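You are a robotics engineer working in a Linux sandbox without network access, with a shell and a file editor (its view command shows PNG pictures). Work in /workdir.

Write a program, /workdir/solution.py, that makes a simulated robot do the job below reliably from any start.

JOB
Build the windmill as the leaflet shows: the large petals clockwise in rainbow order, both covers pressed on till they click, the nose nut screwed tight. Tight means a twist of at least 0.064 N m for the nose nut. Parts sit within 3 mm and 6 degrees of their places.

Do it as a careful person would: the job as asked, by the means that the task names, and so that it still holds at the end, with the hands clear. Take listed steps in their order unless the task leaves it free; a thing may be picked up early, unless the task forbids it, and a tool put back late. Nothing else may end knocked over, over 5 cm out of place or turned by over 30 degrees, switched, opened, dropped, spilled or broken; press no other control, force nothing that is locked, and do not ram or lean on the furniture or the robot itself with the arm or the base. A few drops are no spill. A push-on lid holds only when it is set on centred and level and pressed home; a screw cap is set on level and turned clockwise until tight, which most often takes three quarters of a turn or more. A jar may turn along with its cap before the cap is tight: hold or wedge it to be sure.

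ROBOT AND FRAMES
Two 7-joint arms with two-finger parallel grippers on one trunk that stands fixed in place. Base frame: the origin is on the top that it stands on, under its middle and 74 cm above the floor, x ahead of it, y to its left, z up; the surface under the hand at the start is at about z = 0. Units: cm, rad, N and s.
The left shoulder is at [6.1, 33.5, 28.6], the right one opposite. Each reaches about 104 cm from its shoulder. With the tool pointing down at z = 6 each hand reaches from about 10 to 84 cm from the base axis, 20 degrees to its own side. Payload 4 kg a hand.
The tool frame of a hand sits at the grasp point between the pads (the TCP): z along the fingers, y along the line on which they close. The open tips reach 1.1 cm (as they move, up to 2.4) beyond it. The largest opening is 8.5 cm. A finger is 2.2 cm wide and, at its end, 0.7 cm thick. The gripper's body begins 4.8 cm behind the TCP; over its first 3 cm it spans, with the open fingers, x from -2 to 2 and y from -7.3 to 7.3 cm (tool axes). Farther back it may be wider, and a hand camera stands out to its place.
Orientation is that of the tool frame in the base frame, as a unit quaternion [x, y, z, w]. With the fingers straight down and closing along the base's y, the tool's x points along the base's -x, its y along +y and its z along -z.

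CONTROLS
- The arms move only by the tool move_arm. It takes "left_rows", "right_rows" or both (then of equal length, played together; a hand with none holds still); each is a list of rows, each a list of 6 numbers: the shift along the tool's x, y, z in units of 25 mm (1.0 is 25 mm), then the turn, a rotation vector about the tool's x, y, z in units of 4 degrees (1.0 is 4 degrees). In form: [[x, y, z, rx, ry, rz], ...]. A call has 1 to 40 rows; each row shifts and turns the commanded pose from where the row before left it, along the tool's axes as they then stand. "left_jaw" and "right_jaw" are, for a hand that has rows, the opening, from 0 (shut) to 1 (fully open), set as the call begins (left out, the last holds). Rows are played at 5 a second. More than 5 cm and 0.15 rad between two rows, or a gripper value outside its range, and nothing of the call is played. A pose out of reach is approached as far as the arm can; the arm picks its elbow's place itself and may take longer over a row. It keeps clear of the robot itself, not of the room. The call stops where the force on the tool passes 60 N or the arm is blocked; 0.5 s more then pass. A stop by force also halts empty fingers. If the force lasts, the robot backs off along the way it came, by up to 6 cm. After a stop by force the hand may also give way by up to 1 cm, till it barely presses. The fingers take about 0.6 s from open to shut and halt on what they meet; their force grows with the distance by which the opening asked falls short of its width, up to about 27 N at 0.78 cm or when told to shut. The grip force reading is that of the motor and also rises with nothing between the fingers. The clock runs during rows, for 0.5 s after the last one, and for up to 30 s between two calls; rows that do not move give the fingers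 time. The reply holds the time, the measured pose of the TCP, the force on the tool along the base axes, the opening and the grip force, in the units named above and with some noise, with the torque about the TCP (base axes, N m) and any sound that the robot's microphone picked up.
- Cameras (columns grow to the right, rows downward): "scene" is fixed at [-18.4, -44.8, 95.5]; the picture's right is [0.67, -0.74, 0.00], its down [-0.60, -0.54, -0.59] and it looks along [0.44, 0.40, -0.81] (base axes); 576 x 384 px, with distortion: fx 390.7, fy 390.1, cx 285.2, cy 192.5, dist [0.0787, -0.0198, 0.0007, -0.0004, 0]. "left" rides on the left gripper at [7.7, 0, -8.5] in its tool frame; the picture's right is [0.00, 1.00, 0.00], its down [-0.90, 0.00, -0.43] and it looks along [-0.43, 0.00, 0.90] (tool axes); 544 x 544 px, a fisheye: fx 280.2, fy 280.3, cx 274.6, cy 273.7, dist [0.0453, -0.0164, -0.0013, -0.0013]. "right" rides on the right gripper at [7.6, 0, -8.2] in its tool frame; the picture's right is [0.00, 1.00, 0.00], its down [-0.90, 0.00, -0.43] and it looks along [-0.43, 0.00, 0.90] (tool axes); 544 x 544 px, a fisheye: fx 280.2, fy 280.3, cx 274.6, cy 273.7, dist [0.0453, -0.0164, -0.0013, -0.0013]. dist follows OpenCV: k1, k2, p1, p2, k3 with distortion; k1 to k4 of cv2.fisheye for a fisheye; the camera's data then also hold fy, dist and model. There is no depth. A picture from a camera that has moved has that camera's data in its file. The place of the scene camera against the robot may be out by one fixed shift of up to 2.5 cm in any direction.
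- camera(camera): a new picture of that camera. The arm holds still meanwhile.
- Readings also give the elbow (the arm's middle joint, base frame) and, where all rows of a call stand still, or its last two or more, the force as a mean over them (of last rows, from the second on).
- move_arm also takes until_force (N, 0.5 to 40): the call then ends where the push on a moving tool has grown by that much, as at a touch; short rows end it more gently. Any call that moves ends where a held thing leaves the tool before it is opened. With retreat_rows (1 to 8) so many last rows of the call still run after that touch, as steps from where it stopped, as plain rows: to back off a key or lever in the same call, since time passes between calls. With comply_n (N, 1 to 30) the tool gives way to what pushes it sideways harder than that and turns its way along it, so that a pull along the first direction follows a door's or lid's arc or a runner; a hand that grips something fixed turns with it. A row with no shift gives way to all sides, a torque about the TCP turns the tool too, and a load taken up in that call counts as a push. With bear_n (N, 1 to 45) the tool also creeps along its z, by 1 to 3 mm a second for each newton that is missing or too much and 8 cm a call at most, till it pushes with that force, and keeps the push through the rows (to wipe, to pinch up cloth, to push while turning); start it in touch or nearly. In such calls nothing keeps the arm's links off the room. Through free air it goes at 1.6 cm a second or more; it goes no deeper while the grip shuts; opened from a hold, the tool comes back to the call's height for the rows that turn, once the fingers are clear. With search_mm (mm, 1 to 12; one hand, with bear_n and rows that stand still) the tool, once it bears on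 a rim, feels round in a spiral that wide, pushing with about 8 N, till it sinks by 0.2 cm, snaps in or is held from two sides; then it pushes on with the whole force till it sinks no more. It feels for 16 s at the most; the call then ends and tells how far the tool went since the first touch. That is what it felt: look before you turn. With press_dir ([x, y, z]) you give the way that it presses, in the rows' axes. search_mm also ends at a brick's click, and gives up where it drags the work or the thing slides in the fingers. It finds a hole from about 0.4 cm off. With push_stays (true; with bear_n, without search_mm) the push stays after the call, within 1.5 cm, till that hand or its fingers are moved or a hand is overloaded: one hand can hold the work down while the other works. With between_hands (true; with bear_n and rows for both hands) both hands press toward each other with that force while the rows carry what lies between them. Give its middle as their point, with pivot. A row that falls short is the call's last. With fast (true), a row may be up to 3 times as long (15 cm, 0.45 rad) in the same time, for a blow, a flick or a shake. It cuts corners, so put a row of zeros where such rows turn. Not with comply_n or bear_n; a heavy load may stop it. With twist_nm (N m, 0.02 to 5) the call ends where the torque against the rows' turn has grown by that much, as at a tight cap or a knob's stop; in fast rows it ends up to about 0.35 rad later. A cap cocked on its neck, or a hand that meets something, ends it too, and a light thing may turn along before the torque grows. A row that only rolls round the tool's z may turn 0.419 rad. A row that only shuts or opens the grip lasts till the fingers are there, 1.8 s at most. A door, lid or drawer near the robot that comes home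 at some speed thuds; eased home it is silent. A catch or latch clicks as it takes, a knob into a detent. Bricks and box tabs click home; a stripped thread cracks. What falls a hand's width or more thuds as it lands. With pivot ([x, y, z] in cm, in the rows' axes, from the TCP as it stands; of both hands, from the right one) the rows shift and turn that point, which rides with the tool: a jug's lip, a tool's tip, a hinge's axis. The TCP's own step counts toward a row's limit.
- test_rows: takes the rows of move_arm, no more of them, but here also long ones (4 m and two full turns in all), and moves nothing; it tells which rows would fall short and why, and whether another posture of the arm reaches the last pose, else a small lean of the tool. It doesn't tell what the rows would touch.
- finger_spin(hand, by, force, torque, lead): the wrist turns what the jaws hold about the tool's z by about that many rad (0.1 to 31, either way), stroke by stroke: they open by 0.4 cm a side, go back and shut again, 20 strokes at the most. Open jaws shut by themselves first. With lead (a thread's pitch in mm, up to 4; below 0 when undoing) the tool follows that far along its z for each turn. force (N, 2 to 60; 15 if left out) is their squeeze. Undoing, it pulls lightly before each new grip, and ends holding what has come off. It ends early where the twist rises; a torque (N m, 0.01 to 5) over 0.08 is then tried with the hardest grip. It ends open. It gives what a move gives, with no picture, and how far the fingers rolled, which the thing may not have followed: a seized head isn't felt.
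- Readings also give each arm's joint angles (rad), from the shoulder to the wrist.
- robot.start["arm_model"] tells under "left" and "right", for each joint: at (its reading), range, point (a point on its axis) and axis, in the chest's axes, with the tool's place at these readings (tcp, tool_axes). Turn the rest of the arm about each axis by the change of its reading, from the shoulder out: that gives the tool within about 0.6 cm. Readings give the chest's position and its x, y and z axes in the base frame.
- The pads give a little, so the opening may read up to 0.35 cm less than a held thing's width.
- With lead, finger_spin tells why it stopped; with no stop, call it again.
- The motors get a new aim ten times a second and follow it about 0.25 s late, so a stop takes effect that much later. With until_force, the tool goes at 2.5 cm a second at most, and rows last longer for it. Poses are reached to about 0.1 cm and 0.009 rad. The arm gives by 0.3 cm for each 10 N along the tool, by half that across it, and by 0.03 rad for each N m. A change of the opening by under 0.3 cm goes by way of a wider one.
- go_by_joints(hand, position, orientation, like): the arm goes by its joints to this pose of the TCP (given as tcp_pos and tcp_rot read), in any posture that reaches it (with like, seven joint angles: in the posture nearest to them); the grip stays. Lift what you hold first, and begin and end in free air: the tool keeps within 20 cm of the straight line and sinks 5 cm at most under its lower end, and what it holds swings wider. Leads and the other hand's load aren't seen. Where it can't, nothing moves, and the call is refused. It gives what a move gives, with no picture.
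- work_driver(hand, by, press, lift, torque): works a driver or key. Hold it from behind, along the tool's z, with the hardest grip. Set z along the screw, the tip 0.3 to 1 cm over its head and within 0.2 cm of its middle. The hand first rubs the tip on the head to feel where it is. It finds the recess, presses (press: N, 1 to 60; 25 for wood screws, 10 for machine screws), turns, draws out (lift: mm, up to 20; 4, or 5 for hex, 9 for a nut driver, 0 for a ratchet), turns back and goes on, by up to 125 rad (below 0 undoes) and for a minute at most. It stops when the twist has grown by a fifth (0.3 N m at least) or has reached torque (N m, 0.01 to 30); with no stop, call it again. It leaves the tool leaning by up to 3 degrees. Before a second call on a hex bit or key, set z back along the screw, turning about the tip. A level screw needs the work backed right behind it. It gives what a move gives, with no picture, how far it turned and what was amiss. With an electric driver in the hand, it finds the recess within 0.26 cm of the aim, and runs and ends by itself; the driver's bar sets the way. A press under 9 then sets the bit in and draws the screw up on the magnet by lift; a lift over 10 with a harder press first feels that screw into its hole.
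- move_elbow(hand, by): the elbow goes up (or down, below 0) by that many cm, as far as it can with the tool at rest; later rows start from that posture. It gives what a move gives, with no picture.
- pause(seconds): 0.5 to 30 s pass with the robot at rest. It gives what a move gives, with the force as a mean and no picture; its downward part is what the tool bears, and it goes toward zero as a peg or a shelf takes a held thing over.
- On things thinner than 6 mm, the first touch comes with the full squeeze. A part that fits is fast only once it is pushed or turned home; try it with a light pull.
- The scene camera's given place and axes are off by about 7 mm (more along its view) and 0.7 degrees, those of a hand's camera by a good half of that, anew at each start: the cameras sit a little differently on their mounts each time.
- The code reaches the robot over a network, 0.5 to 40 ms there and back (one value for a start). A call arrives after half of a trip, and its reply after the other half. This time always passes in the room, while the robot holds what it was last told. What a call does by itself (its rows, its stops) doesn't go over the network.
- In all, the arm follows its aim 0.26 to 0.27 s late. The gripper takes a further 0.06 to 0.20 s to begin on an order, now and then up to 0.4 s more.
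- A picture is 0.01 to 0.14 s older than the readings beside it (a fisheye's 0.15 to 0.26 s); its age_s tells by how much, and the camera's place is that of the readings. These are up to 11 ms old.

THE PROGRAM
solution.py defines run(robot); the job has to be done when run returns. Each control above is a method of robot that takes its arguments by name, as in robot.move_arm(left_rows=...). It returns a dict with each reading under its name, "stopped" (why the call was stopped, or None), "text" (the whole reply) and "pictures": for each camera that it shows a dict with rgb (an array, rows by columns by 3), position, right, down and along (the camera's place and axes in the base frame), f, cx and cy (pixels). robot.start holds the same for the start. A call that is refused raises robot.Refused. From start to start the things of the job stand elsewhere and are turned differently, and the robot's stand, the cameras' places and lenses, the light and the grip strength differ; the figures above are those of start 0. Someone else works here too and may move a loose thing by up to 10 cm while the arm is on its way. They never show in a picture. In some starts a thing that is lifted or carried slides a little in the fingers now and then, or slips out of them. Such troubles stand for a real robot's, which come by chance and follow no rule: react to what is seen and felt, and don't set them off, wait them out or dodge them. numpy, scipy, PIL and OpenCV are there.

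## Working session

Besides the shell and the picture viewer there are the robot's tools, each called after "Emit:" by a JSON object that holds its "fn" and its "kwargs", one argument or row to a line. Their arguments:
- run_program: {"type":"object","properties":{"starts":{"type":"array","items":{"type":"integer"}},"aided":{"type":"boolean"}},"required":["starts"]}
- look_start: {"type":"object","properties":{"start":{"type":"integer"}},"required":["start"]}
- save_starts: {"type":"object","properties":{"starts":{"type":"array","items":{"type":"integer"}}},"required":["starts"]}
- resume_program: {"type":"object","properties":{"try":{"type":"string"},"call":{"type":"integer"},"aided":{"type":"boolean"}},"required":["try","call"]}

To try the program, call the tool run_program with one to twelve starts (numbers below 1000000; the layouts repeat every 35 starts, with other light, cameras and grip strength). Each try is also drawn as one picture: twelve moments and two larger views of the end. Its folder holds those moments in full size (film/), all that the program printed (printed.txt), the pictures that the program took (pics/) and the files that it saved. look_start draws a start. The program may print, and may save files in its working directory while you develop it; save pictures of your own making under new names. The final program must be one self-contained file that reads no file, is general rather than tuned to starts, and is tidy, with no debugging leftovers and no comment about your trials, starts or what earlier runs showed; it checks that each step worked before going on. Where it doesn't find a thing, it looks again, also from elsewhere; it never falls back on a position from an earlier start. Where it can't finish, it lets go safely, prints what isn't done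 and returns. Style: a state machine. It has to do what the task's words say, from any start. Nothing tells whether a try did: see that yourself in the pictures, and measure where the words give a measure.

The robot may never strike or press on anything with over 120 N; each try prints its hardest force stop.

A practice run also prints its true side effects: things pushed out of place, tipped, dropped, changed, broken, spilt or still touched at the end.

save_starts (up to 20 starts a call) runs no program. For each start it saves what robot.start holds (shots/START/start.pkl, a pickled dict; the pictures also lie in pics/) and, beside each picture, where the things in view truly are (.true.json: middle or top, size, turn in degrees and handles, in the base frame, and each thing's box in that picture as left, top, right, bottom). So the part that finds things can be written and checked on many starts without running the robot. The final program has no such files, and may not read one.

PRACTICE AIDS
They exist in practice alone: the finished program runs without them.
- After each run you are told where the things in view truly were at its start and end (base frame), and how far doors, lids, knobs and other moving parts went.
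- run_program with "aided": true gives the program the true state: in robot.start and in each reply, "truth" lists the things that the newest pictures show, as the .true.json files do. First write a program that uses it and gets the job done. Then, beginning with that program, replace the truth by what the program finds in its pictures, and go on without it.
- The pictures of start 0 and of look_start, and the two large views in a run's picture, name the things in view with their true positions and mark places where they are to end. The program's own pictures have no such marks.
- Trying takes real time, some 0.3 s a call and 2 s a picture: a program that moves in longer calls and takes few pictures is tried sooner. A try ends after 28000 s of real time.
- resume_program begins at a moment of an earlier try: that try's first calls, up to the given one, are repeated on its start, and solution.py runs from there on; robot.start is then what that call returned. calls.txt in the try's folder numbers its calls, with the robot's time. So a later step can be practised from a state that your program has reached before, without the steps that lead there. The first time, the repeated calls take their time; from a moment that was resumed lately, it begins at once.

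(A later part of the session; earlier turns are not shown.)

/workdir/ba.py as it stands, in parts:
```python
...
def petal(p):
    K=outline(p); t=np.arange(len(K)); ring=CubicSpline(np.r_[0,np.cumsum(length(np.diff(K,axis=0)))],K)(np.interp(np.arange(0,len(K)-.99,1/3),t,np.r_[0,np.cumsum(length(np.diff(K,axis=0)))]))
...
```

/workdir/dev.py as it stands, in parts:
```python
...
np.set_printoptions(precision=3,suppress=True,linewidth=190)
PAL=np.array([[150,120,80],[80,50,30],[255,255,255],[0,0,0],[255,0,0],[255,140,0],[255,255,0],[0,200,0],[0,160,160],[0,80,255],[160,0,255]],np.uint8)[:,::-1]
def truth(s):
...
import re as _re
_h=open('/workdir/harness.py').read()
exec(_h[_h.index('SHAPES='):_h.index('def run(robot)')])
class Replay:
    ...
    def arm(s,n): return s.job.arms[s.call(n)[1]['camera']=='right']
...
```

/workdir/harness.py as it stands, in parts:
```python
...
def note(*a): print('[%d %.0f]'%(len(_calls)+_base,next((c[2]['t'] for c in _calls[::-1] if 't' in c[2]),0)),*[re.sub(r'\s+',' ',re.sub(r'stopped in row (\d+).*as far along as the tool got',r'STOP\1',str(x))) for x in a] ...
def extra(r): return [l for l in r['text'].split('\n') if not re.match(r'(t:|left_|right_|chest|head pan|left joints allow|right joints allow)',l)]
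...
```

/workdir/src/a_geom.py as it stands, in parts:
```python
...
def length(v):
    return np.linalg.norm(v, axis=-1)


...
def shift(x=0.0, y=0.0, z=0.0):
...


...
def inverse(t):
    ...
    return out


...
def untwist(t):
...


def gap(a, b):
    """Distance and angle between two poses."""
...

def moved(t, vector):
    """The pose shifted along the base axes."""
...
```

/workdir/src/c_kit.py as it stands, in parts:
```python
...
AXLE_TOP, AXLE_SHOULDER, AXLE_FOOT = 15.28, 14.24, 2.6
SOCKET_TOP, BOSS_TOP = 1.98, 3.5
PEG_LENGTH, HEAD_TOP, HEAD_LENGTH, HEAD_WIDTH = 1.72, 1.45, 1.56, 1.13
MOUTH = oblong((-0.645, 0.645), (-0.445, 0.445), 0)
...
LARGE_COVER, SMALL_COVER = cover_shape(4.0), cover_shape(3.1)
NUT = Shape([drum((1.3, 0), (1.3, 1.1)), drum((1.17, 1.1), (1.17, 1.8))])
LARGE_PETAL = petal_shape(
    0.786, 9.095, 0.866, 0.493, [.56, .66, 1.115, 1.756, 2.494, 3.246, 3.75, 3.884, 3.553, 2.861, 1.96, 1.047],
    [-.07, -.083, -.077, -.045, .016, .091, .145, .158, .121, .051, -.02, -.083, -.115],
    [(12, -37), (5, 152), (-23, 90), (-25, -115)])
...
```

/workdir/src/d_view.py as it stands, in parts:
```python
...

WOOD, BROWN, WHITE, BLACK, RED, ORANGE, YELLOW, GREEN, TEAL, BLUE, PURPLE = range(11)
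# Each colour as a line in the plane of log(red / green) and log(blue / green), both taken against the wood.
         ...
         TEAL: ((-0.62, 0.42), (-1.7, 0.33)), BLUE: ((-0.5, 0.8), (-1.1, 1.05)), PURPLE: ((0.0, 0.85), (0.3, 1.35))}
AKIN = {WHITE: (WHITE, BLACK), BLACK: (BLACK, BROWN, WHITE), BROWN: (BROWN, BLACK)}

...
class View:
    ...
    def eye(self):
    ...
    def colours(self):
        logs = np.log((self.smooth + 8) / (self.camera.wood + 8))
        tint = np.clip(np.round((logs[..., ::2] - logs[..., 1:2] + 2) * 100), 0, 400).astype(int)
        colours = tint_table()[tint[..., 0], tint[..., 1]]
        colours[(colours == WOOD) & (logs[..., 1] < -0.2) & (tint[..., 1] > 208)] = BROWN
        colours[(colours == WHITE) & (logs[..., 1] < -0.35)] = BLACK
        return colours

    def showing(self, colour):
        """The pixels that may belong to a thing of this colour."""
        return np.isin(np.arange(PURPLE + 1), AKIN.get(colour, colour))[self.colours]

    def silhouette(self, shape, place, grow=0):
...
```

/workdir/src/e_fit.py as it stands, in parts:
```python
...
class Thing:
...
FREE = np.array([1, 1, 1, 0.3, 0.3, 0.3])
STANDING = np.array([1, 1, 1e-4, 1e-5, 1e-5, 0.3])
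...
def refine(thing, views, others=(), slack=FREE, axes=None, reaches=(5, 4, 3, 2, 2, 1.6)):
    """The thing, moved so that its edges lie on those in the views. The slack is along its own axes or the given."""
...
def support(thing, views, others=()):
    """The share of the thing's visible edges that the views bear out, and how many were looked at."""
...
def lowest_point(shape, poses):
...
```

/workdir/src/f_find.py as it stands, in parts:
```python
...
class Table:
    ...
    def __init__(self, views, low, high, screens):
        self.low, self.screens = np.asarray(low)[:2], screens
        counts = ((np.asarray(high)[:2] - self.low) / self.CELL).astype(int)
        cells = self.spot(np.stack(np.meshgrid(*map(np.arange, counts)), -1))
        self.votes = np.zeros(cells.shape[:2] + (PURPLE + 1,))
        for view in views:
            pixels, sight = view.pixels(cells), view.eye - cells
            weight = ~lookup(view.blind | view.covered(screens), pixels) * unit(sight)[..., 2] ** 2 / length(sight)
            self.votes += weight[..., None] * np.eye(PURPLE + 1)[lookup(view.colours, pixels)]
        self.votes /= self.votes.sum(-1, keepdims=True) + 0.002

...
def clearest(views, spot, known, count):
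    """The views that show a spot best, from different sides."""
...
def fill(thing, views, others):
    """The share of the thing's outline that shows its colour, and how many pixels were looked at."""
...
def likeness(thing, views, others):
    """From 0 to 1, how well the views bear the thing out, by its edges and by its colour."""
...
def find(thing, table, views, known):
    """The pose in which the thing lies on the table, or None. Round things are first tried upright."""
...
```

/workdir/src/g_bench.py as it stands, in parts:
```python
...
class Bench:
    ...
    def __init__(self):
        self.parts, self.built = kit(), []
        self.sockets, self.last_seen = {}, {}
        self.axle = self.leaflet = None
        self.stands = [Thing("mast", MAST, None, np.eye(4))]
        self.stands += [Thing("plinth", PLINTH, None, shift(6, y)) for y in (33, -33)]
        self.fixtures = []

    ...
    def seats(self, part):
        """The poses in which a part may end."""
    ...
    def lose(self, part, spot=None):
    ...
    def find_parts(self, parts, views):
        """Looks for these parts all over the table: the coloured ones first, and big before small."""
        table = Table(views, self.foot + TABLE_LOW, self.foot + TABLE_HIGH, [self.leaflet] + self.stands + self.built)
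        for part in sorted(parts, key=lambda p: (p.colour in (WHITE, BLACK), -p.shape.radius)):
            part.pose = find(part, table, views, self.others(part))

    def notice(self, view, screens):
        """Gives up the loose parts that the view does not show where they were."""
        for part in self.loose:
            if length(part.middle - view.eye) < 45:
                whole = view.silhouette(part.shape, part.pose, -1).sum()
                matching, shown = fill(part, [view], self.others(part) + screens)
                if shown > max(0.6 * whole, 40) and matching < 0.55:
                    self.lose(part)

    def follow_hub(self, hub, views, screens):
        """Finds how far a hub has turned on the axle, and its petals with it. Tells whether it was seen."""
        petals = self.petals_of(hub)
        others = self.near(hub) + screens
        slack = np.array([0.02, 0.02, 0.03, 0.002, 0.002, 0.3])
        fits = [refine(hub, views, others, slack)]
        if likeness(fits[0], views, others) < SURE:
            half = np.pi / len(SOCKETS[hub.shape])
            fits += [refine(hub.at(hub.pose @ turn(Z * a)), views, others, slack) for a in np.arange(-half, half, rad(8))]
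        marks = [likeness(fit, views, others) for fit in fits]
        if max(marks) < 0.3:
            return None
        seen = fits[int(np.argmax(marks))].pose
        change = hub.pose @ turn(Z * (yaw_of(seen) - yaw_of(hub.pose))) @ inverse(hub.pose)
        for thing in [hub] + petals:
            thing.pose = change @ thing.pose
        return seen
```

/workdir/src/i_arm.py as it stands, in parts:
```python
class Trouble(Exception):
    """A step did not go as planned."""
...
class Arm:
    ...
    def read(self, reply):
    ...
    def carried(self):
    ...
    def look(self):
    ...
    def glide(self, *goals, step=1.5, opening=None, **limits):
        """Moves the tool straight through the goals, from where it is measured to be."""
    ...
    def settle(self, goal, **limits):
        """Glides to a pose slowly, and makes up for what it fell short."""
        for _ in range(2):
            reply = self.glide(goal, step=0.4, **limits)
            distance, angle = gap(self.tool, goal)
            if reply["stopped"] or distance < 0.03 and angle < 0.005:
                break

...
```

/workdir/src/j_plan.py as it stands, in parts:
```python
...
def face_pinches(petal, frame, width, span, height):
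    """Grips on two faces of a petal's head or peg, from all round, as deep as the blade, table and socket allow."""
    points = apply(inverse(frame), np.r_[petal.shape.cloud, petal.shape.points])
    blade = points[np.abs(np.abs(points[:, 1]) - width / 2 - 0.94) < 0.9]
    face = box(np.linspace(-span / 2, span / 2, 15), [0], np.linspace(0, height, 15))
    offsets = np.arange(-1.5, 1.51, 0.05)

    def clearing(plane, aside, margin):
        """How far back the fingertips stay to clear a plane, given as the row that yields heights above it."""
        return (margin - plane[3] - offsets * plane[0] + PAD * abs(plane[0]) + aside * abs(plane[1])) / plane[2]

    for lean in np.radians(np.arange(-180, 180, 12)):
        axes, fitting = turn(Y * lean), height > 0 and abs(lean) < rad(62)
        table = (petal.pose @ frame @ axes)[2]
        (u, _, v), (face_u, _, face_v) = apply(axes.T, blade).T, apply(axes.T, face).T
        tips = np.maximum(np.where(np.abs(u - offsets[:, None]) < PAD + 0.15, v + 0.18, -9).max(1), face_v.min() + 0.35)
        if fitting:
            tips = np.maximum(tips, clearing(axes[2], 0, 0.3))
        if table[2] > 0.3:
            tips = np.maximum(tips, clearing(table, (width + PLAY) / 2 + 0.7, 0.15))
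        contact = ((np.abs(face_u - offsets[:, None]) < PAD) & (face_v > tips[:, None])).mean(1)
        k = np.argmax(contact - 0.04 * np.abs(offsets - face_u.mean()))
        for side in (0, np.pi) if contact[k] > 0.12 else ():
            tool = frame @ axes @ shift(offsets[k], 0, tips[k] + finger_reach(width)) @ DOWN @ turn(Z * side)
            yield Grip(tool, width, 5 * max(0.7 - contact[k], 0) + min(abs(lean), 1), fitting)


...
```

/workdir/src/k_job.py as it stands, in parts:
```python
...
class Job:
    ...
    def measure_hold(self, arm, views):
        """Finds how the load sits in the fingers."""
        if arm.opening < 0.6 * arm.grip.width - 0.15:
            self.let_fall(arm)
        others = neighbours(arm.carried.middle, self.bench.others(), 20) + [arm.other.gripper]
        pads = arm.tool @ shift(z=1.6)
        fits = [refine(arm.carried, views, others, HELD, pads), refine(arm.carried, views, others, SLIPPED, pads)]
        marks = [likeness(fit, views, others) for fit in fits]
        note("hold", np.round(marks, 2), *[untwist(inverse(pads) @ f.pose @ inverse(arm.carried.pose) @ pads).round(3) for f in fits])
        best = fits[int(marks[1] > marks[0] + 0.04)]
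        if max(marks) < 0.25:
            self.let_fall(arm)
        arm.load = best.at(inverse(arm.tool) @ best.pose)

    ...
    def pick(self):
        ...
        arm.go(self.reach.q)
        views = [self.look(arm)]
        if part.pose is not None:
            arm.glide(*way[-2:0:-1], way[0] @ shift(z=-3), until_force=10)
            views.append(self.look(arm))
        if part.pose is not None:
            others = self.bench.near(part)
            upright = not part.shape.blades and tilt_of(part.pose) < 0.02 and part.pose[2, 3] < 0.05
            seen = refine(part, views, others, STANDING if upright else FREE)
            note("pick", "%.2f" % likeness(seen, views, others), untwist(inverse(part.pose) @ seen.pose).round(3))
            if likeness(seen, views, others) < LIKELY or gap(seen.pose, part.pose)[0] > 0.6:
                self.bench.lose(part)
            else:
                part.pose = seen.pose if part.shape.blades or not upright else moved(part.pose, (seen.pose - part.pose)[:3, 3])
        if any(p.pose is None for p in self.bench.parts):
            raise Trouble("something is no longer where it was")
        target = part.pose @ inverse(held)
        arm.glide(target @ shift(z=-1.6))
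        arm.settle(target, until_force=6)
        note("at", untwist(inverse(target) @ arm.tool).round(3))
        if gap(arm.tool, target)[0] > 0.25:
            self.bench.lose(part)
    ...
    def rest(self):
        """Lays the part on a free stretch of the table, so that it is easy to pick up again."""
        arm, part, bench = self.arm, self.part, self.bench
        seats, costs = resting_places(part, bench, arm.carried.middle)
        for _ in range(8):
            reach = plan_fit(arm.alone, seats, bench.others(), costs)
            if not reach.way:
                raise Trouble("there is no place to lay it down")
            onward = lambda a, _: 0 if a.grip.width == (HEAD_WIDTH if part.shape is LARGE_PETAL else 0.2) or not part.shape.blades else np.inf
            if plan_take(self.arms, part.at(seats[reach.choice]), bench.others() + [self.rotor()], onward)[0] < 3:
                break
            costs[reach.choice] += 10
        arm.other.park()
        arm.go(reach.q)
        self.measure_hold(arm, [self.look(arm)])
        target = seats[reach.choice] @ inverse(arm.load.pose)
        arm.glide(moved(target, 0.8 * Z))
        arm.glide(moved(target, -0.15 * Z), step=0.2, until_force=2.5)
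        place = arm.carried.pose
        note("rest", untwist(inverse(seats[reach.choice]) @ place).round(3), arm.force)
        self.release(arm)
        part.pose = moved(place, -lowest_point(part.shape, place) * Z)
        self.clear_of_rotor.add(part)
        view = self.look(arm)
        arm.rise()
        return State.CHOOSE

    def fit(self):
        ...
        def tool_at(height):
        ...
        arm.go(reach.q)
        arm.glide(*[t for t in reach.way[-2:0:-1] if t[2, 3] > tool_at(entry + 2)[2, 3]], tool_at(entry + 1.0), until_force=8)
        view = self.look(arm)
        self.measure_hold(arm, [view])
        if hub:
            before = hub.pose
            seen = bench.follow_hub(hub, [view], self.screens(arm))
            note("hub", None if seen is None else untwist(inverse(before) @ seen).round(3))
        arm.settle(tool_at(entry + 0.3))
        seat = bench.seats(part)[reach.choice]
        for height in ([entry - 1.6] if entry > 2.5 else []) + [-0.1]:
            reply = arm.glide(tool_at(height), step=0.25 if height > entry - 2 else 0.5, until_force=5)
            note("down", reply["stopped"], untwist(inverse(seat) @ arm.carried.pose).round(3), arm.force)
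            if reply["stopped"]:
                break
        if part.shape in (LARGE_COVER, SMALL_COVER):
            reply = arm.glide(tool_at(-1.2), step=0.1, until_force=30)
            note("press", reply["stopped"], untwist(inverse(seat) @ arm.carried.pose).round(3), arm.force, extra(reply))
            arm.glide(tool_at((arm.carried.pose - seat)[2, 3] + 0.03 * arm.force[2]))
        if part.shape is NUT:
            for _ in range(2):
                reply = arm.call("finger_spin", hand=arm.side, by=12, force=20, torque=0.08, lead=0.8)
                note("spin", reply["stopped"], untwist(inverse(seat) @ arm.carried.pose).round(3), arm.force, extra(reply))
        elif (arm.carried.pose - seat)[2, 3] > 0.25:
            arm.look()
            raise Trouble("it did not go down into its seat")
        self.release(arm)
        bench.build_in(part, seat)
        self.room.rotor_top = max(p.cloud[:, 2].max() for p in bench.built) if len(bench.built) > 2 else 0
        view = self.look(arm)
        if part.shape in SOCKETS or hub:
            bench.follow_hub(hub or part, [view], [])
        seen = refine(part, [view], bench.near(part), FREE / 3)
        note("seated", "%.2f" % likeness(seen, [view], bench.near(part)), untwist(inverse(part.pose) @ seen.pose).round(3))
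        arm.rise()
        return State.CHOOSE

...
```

View /workdir/tmp/v.png

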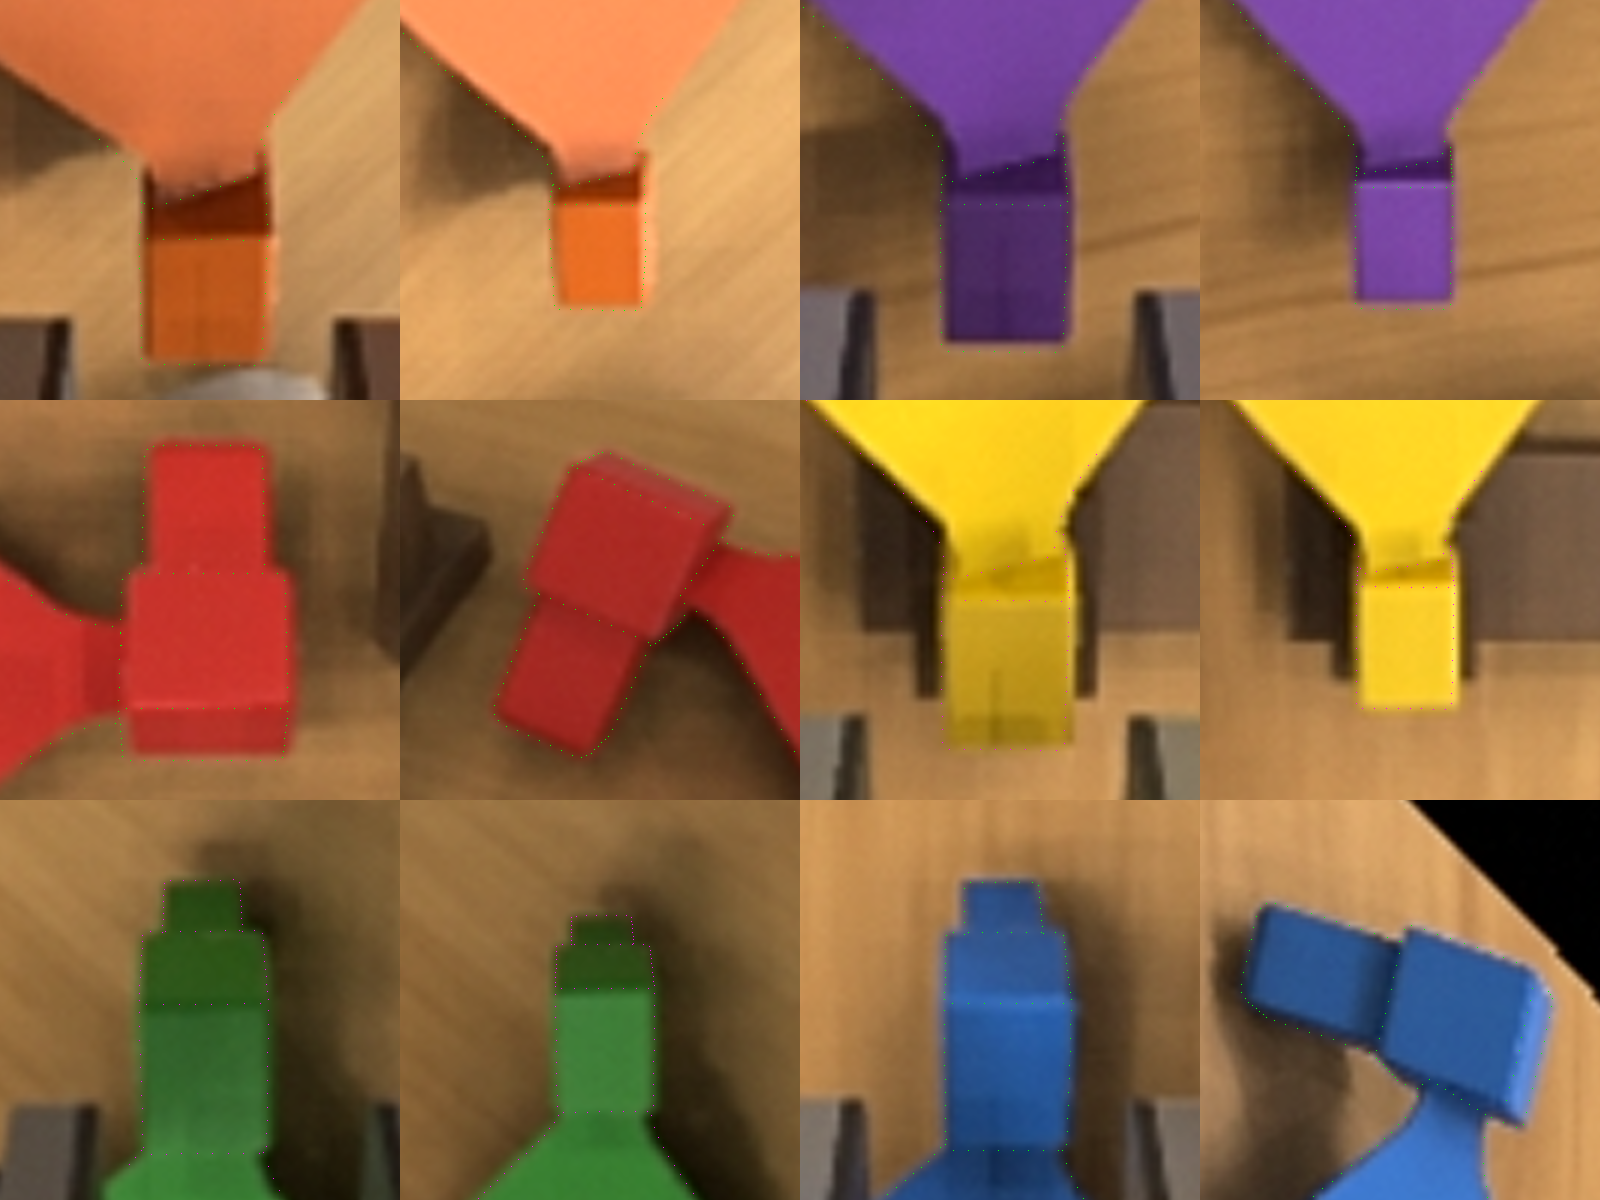

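```bash
cd /workdir && python3 - <<'E'
import re
def sub(f,a,b,n=1):
    s=open(f).read(); assert s.count(a)>=1,(f,a); open(f,'w').write(s.replace(a,b) if n==0 else s.replace(a,b,n))
sub('src/c_kit.py',"1.72, 1.45, 1.56, 1.13","1.71, 1.44, 1.56, 1.17")
sub('src/d_view.py',"WOOD, BROWN, WHITE, BLACK, RED, ORANGE, YELLOW, GREEN, TEAL, BLUE, PURPLE = range(11)","COLOURS = WOOD, GLARE, BROWN, WHITE, BLACK, RED, ORANGE, YELLOW, GREEN, TEAL, BLUE, PURPLE = range(12)")
sub('src/d_view.py',"""AKIN = {WHITE: (WHITE, BLACK), BLACK: (BLACK, BROWN, WHITE), BROWN: (BROWN, BLACK)}""",
"""AKIN = {WHITE: (WHITE, BLACK, GLARE), BLACK: (BLACK, BROWN, WHITE), BROWN: (BROWN, BLACK),
        YELLOW: (YELLOW, GLARE), ORANGE: (ORANGE, GLARE)}""")
sub('src/d_view.py',"""        colours[(colours == WHITE) & (logs[..., 1] < -0.35)] = BLACK
""","""        colours[(colours == WHITE) & (logs[..., 1] < -0.35)] = BLACK
        wooden = colours == WOOD
        if wooden.any():
            colours[wooden & (logs[..., 1] > np.percentile(logs[wooden, 1], 70) + 0.25)] = GLARE
""")
sub('src/d_view.py',"np.arange(PURPLE + 1)","COLOURS")
sub('src/f_find.py',"(PURPLE + 1,)","(len(COLOURS),)")
sub('src/f_find.py',"np.eye(PURPLE + 1)","np.eye(len(COLOURS))")
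sub('dev.py',"PAL=np.array([[150,120,80],","PAL=np.array([[150,120,80],[255,180,220],")
sub('src/g_bench.py',"self.sockets, self.last_seen = {}, {}","self.sockets, self.last_seen = {}, {}\n        self.sightings = collections.defaultdict(list)")
sub('src/g_bench.py',"""            part.pose = find(part, table, views, self.others(part))
""","""            self.place(part, find(part, table, views, self.others(part)))
            for view in views if part.pose is not None else ():
                self.remember(part, view, [])

    def place(self, part, where):
        part.pose, self.sightings[part] = where, []

    def remember(self, part, view, screens):
        \"\"\"Keeps the few best views of a part where it lies. Tells whether this one speaks against its place.\"\"\"
        whole = view.silhouette(part.shape, part.pose, -1).sum()
        others = self.others(part) + screens
        matching, shown = fill(part, [view], others)
        if shown < max(0.6 * whole, 40):
            return False
        if matching > 0.8:
            self.sightings[part] = clearest(self.sightings[part] + [view], part.middle, [], 4)
        return matching < 0.55 and support(Thing(part.name, part.shape, None, part.pose), [view], others)[0] < 0.45
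""")
s=open('src/g_bench.py').read()
a=s.index("        for part in self.loose:\n            if length(part.middle - view.eye) < 45"); b=s.index("    def follow_hub")
s=s[:a]+"""        for part in self.loose:
            if length(part.middle - view.eye) < 45 and self.remember(part, view, screens):
                self.lose(part)

"""+s[b:]
open('src/g_bench.py','w').write(s)

sub('src/k_job.py',"""            seen = refine(part, views, others, STANDING if upright else FREE)
""","""            seen = refine(part, views, others, STANDING if upright else FREE)
            if not upright:
                firmer = refine(seen, views + [v for v in self.bench.sightings[part] if v not in views], others)
                note("firmer", "%.2f %.2f" % (likeness(seen, views, others), likeness(firmer, views, others)), untwist(inverse(seen.pose) @ firmer.pose).round(3))
                seen = firmer if likeness(firmer, views, others) > likeness(seen, views, others) - 0.12 else seen
""")
sub('src/k_job.py',"""        pads = arm.tool @ shift(z=1.6)
""","""        pads = arm.tool @ shift(z=1.6)
        if support(arm.carried, views, others)[1] < 0.7 * support(arm.carried, views, [])[1]:
            note("hold hidden")
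            return
""")
sub('src/k_job.py',"        part.pose = moved(place, -lowest_point(part.shape, place) * Z)","        bench.place(part, moved(place, -lowest_point(part.shape, place) * Z))")
s=open('src/k_job.py').read()
a=s.index("        arm.settle(tool_at(entry + 0.3))"); b=s.index("        if part.shape in (LARGE_COVER, SMALL_COVER):\n            reply")
s=s[:a]+"""        seat = bench.seats(part)[reach.choice]
        gates = [entry] if hub else [] if part.shape is NUT else [entry, entry - AXLE_TOP + AXLE_SHOULDER]
        offsets = iter([(0, 0)] * 2 + [r * np.array([np.cos(a), np.sin(a)]) for r in (0.14, 0.28) for a in np.arange(6) * 2.1 + np.arange(6) // 3])
        aside = next(offsets)
        for gate in gates:
            while True:
                arm.settle(moved(tool_at(gate + 0.3), [*aside, 0]), until_force=6)
                reply = arm.glide(moved(tool_at(gate - 0.45), [*aside, 0]), step=0.15, until_force=4)
                note("gate", np.round(aside, 2), reply["stopped"], untwist(inverse(seat) @ arm.carried.pose).round(3), arm.force)
                if not reply["stopped"]:
                    break
                aside = next(offsets, None)
                if aside is None:
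                    raise Trouble("it does not go in")
        if not gates:
            arm.settle(tool_at(entry + 0.3))
        for _ in range(3):
            reply = arm.glide(moved(tool_at(0.6), [*aside, 0]), step=0.5, until_force=6) if entry > 2.5 and (arm.carried.pose - seat)[2, 3] > 0.7 else None
            reply = arm.glide(moved(tool_at(-0.3), [*aside, 0]), step=0.15, until_force=4)
            note("down", reply["stopped"], untwist(inverse(seat) @ arm.carried.pose).round(3), arm.force, extra(reply))
            if (arm.carried.pose - seat)[2, 3] < 0.3:
                break
"""+s[b:]
s=s.replace("[2, 3] > 0.25:\n            arm.look()","[2, 3] > 0.5:\n            arm.look()")
open('src/k_job.py','w').write(s)
sub('src/i_arm.py',"""        for _ in range(2):
            reply = self.glide(goal, step=0.4, **limits)
            distance, angle = gap(self.tool, goal)
            if reply["stopped"] or distance < 0.03 and angle < 0.005:""","""        for _ in range(4):
            reply = self.glide(goal, step=0.4, **limits)
            distance, angle = gap(self.tool, goal)
            if reply["stopped"] or distance < 0.06 and angle < 0.012:""")
sub('src/j_plan.py',"""    blade = points[np.abs(np.abs(points[:, 1]) - width / 2 - 0.94) < 0.9]
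""","""    neck = 0.16 * (petal.shape is LARGE_PETAL) * (points[:, 0] > span / 2 + 0.02)
    blade = points[(np.abs(points[:, 1]) > width / 2 + 0.04 - neck) & (np.abs(points[:, 1]) < width / 2 + 1.8)]
""")
sub('harness.py',">=2",">=4")
E
python3 build.py harness.py
```

```text
2144 lines
```

Emit:
{"fn": "run_program", "kwargs": {
  "starts": [1,4,16,8]
}}

```text
start 1: the program ran to its end; ended at 319 s after 148 calls; force stops 0; side effects: none; picture: runs/010_start1/film.png
truly, at the start (base frame, cm): axle collar middle [29.2, 5.3, 0.7], turned 5.0 degrees; large hub middle [24.6, 36.9, 2.0], turned -83.0 degrees; large petal middle [44.8, 2.8, 1.2], turned 9.0 degrees; large petal middle [25.7, -40.7, 1.2], turned 161.0 degrees; large petal middle [9.9, -12.2, 1.2], turned 110.0 degrees; large petal middle [45.6, 28.9, 1.2], turned -171.0 degrees; large petal middle [29.8, -18.9, 1.2], turned 18.0 degrees; large petal middle [12.5, 12.7, 1.2], turned -80.0 degrees; small hub middle [32.4, -55.6, 2.0], turned -167.0 degrees; small petal middle [60.6, -27.4, 1.4], turned 51.0 degrees; small petal middle [49.1, -19.1, 2.0], turned -87.0 degrees; small petal middle [25.5, -5.5, 1.4], turned -74.0 degrees; large hub cover middle [38.6, 46.0, 0.8], turned -54.0 degrees; small hub cover middle [57.3, -43.1, 0.8], turned 119.0 degrees; nose nut middle [47.0, -33.9, 0.9], turned -33.0 degrees; leaflet middle [63.9, 20.8, 13.3], turned -89.0 degrees
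truly, at the end (base frame, cm): axle collar middle [34.1, -8.0, 3.3], turned -20.0 degrees; large hub middle [34.1, -8.0, 6.0], turned -75.0 degrees; large petal middle [44.8, 2.8, 1.2], turned 9.0 degrees; large petal middle [25.7, -40.7, 1.2], turned 161.0 degrees; large petal middle [9.9, -12.2, 1.2], turned 110.0 degrees; large petal middle [45.6, 28.9, 1.2], turned -171.0 degrees; large petal middle [40.9, -43.9, 1.2], turned 1.0 degrees; large petal middle [12.5, 12.7, 1.2], turned -80.0 degrees; small hub middle [32.4, -55.6, 2.0], turned -167.0 degrees; small petal middle [60.6, -27.4, 1.4], turned 51.0 degrees; small petal middle [49.1, -19.1, 2.0], turned -87.0 degrees; small petal middle [25.5, -5.5, 1.4], turned -74.0 degrees; large hub cover middle [38.6, 46.0, 0.8], turned -54.0 degrees; small hub cover middle [57.3, -43.1, 0.8], turned 119.0 degrees; nose nut middle [47.0, -33.9, 0.9], turned -33.0 degrees; windmill stick middle [47.1, -8.0, 8.0], turned -90.0 degrees
small petal 1: there is no way to pick it up
small petal 1: there is no way to pick it up
small petal 1: there is no way to pick it up
small petal 1: there is no way to pick it up

start 4: the program ran to its end; ended at 139 s after 60 calls; force stops 0; side effects: mill collar is still touched; picture: runs/010_start4/film.png
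truly, at the start (base frame, cm): axle collar middle [30.2, 24.2, 0.7], turned 127.0 degrees; large hub middle [10.6, 48.5, 2.0], turned 8.0 degrees; large petal middle [42.7, 27.8, 1.2], turned -88.0 degrees; large petal middle [19.3, 24.8, 1.2], turned -35.0 degrees; large petal middle [41.9, -6.6, 2.9], turned -90.0 degrees; large petal middle [31.1, 46.4, 1.2], turned -159.0 degrees; large petal middle [29.5, -11.5, 1.2], turned 84.0 degrees; large petal middle [20.3, 12.4, 1.2], turned -173.0 degrees; small hub middle [13.1, -10.0, 2.0], turned -24.0 degrees; small petal middle [44.3, -22.1, 1.4], turned -116.0 degrees; small petal middle [59.3, 0.5, 1.4], turned -5.0 degrees; small petal middle [52.7, 8.1, 1.4], turned -87.0 degrees; large hub cover middle [26.0, 58.5, 0.8], turned 8.0 degrees; small hub cover middle [33.6, -29.1, 0.8], turned -157.0 degrees; nose nut middle [37.3, -19.4, 0.9], turned -151.0 degrees; leaflet middle [60.3, 49.8, 13.3], turned -89.0 degrees
truly, at the end (base frame, cm): axle collar middle [30.3, 24.3, 21.7], turned 127.0 degrees; large hub middle [10.6, 48.5, 2.0], turned 8.0 degrees; large petal middle [42.7, 27.8, 1.2], turned -88.0 degrees; large petal middle [19.3, 24.8, 1.2], turned -35.0 degrees; large petal middle [41.9, -6.6, 2.9], turned -90.0 degrees; large petal middle [31.1, 46.4, 1.2], turned -159.0 degrees; large petal middle [29.5, -11.5, 1.2], turned 84.0 degrees; large petal middle [20.3, 12.4, 1.2], turned -173.0 degrees; small hub middle [13.1, -10.0, 2.0], turned -24.0 degrees; small petal middle [44.3, -22.1, 1.4], turned -116.0 degrees; small petal middle [59.3, 0.5, 1.4], turned -5.0 degrees; small petal middle [52.7, 8.1, 1.4], turned -87.0 degrees; large hub cover middle [26.0, 58.5, 0.8], turned 8.0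 degrees; small hub cover middle [33.6, -29.1, 0.8], turned -157.0 degrees; nose nut middle [37.3, -19.4, 0.9], turned -151.0 degrees; windmill stick middle [47.1, 17.0, 8.0], turned -90.0 degrees
collar: there is no place to lay it down
collar: there is no place to lay it down
collar: there is no place to lay it down
collar: there is no place to lay it down

start 16: the program ran to its end; ended at 586 s after 335 calls; force stops 0; side effects: mill petal large is still touched; picture: runs/010_start16/film.png
truly, at the start (base frame, cm): axle collar middle [37.4, 9.4, 0.7], turned 9.0 degrees; large hub middle [17.9, 58.0, 2.0], turned -132.0 degrees; large petal middle [33.6, 40.6, 2.9], turned 90.0 degrees; large petal middle [55.0, -18.1, 1.2], turned 28.0 degrees; large petal middle [22.1, 12.7, 1.2], turned -147.0 degrees; large petal middle [45.4, 47.4, 1.2], turned -17.0 degrees; large petal middle [31.7, 0.9, 1.5], turned -172.0 degrees; large petal middle [45.4, 64.5, 1.2], turned 107.0 degrees; small hub middle [8.5, 13.0, 2.0], turned -136.0 degrees; small petal middle [23.7, -10.1, 1.4], turned 152.0 degrees; small petal middle [66.7, 7.4, 1.4], turned 51.0 degrees; small petal middle [52.2, 12.1, 1.4], turned 147.0 degrees; large hub cover middle [30.7, 27.7, 0.8], turned -77.0 degrees; small hub cover middle [37.0, -38.5, 0.8], turned 178.0 degrees; nose nut middle [14.7, -10.5, 0.9], turned 103.0 degrees; windmill stick middle [47.1, 17.0, 8.0], turned -90.0 degrees
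truly, at the end (base frame, cm): large hub middle [34.0, 17.0, 6.0], turned 171.0 degrees; large petal middle [41.7, 15.7, 6.4], turned -9.0 degrees; large petal middle [36.7, 9.7, 6.3], turned -69.0 degrees; large petal middle [29.0, 11.0, 6.3], turned -129.0 degrees; large petal middle [26.3, 18.3, 6.4], turned 171.0 degrees; large petal middle [58.9, -4.1, 18.1], turned 149.0 degrees; large petal middle [45.4, 64.5, 1.2], turned 107.0 degrees; small hub middle [8.5, 13.0, 2.0], turned -136.0 degrees; small petal middle [23.7, -10.1, 1.4], turned 152.0 degrees; small petal middle [66.7, 7.4, 1.4], turned 51.0 degrees; small petal middle [52.2, 12.1, 1.4], turned 147.0 degrees; large hub cover middle [19.9, 47.0, 0.8], turned -22.0 degrees; small hub cover middle [37.0, -38.5, 0.8], turned 178.0 degrees; nose nut middle [14.7, -10.5, 0.9], turned 103.0 degrees; windmill stick middle [47.1, 17.0, 8.0], turned -90.0 degrees
blue petal: go_by_joints was refused: it found no way there; nothing moved
blue petal: go_by_joints was refused: it found no way there; nothing moved
blue petal: go_by_joints was refused: it found no way there; nothing moved
blue petal: go_by_joints was refused: it found no way there; nothing moved

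start 8: the program ran to its end; ended at 487 s after 251 calls; force stops 0; side effects: mill petal small is still touched; picture: runs/010_start8/film.png
truly, at the start (base frame, cm): axle collar middle [23.9, -6.2, 0.7], turned 60.0 degrees; large hub middle [20.8, 37.4, 2.0], turned 111.0 degrees; large petal middle [15.6, -9.5, 1.2], turned 87.0 degrees; large petal middle [21.5, -26.2, 1.5], turned -100.0 degrees; large petal middle [38.7, -18.4, 1.2], turned -17.0 degrees; large petal middle [38.8, 22.4, 1.2], turned -156.0 degrees; large petal middle [41.5, -30.3, 1.5], turned -16.0 degrees; large petal middle [22.6, 21.7, 1.2], turned -107.0 degrees; small hub middle [30.6, -46.0, 2.0], turned 171.0 degrees; small petal middle [52.2, -44.0, 1.4], turned -162.0 degrees; small petal middle [44.4, 5.1, 1.4], turned 130.0 degrees; small petal middle [28.1, 4.8, 1.4], turned 67.0 degrees; large hub cover middle [38.4, 36.9, 0.8], turned 117.0 degrees; small hub cover middle [31.4, -61.2, 0.8], turned 134.0 degrees; nose nut middle [28.2, -13.8, 0.9], turned 142.0 degrees; leaflet middle [62.7, 19.2, 13.3], turned -91.0 degrees
truly, at the end (base frame, cm): large hub middle [34.1, -8.0, 6.0], turned 120.0 degrees; large petal middle [15.6, -9.5, 1.2], turned 87.0 degrees; large petal middle [21.5, -26.2, 1.5], turned -100.0 degrees; large petal middle [59.1, -23.0, 1.2], turned 0.0 degrees; large petal middle [38.8, 22.4, 1.2], turned -156.0 degrees; large petal middle [41.5, -30.3, 1.5], turned -16.0 degrees; large petal middle [22.6, 21.7, 1.2], turned -107.0 degrees; small hub middle [30.6, -46.0, 2.0], turned 171.0 degrees; small petal middle [52.2, -44.0, 1.4], turned -162.0 degrees; small petal middle [44.4, 5.1, 1.4], turned 130.0 degrees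; small petal middle [33.2, -7.2, 21.7], turned 111.0 degrees; large hub cover middle [38.4, 36.9, 0.8], turned 117.0 degrees; small hub cover middle [31.4, -61.2, 0.8], turned 134.0 degrees; nose nut middle [28.2, -13.8, 0.9], turned 142.0 degrees; windmill stick middle [47.1, -8.0, 8.0], turned -90.0 degrees; leaflet middle [62.7, 19.2, 13.3], turned -91.0 degrees
yellow petal: the fingers did not close on it as they should
small petal 1: it is no longer in the fingers
red petal: the small petal 1 is not in sight
red petal: the small petal 1 is not in sight
```

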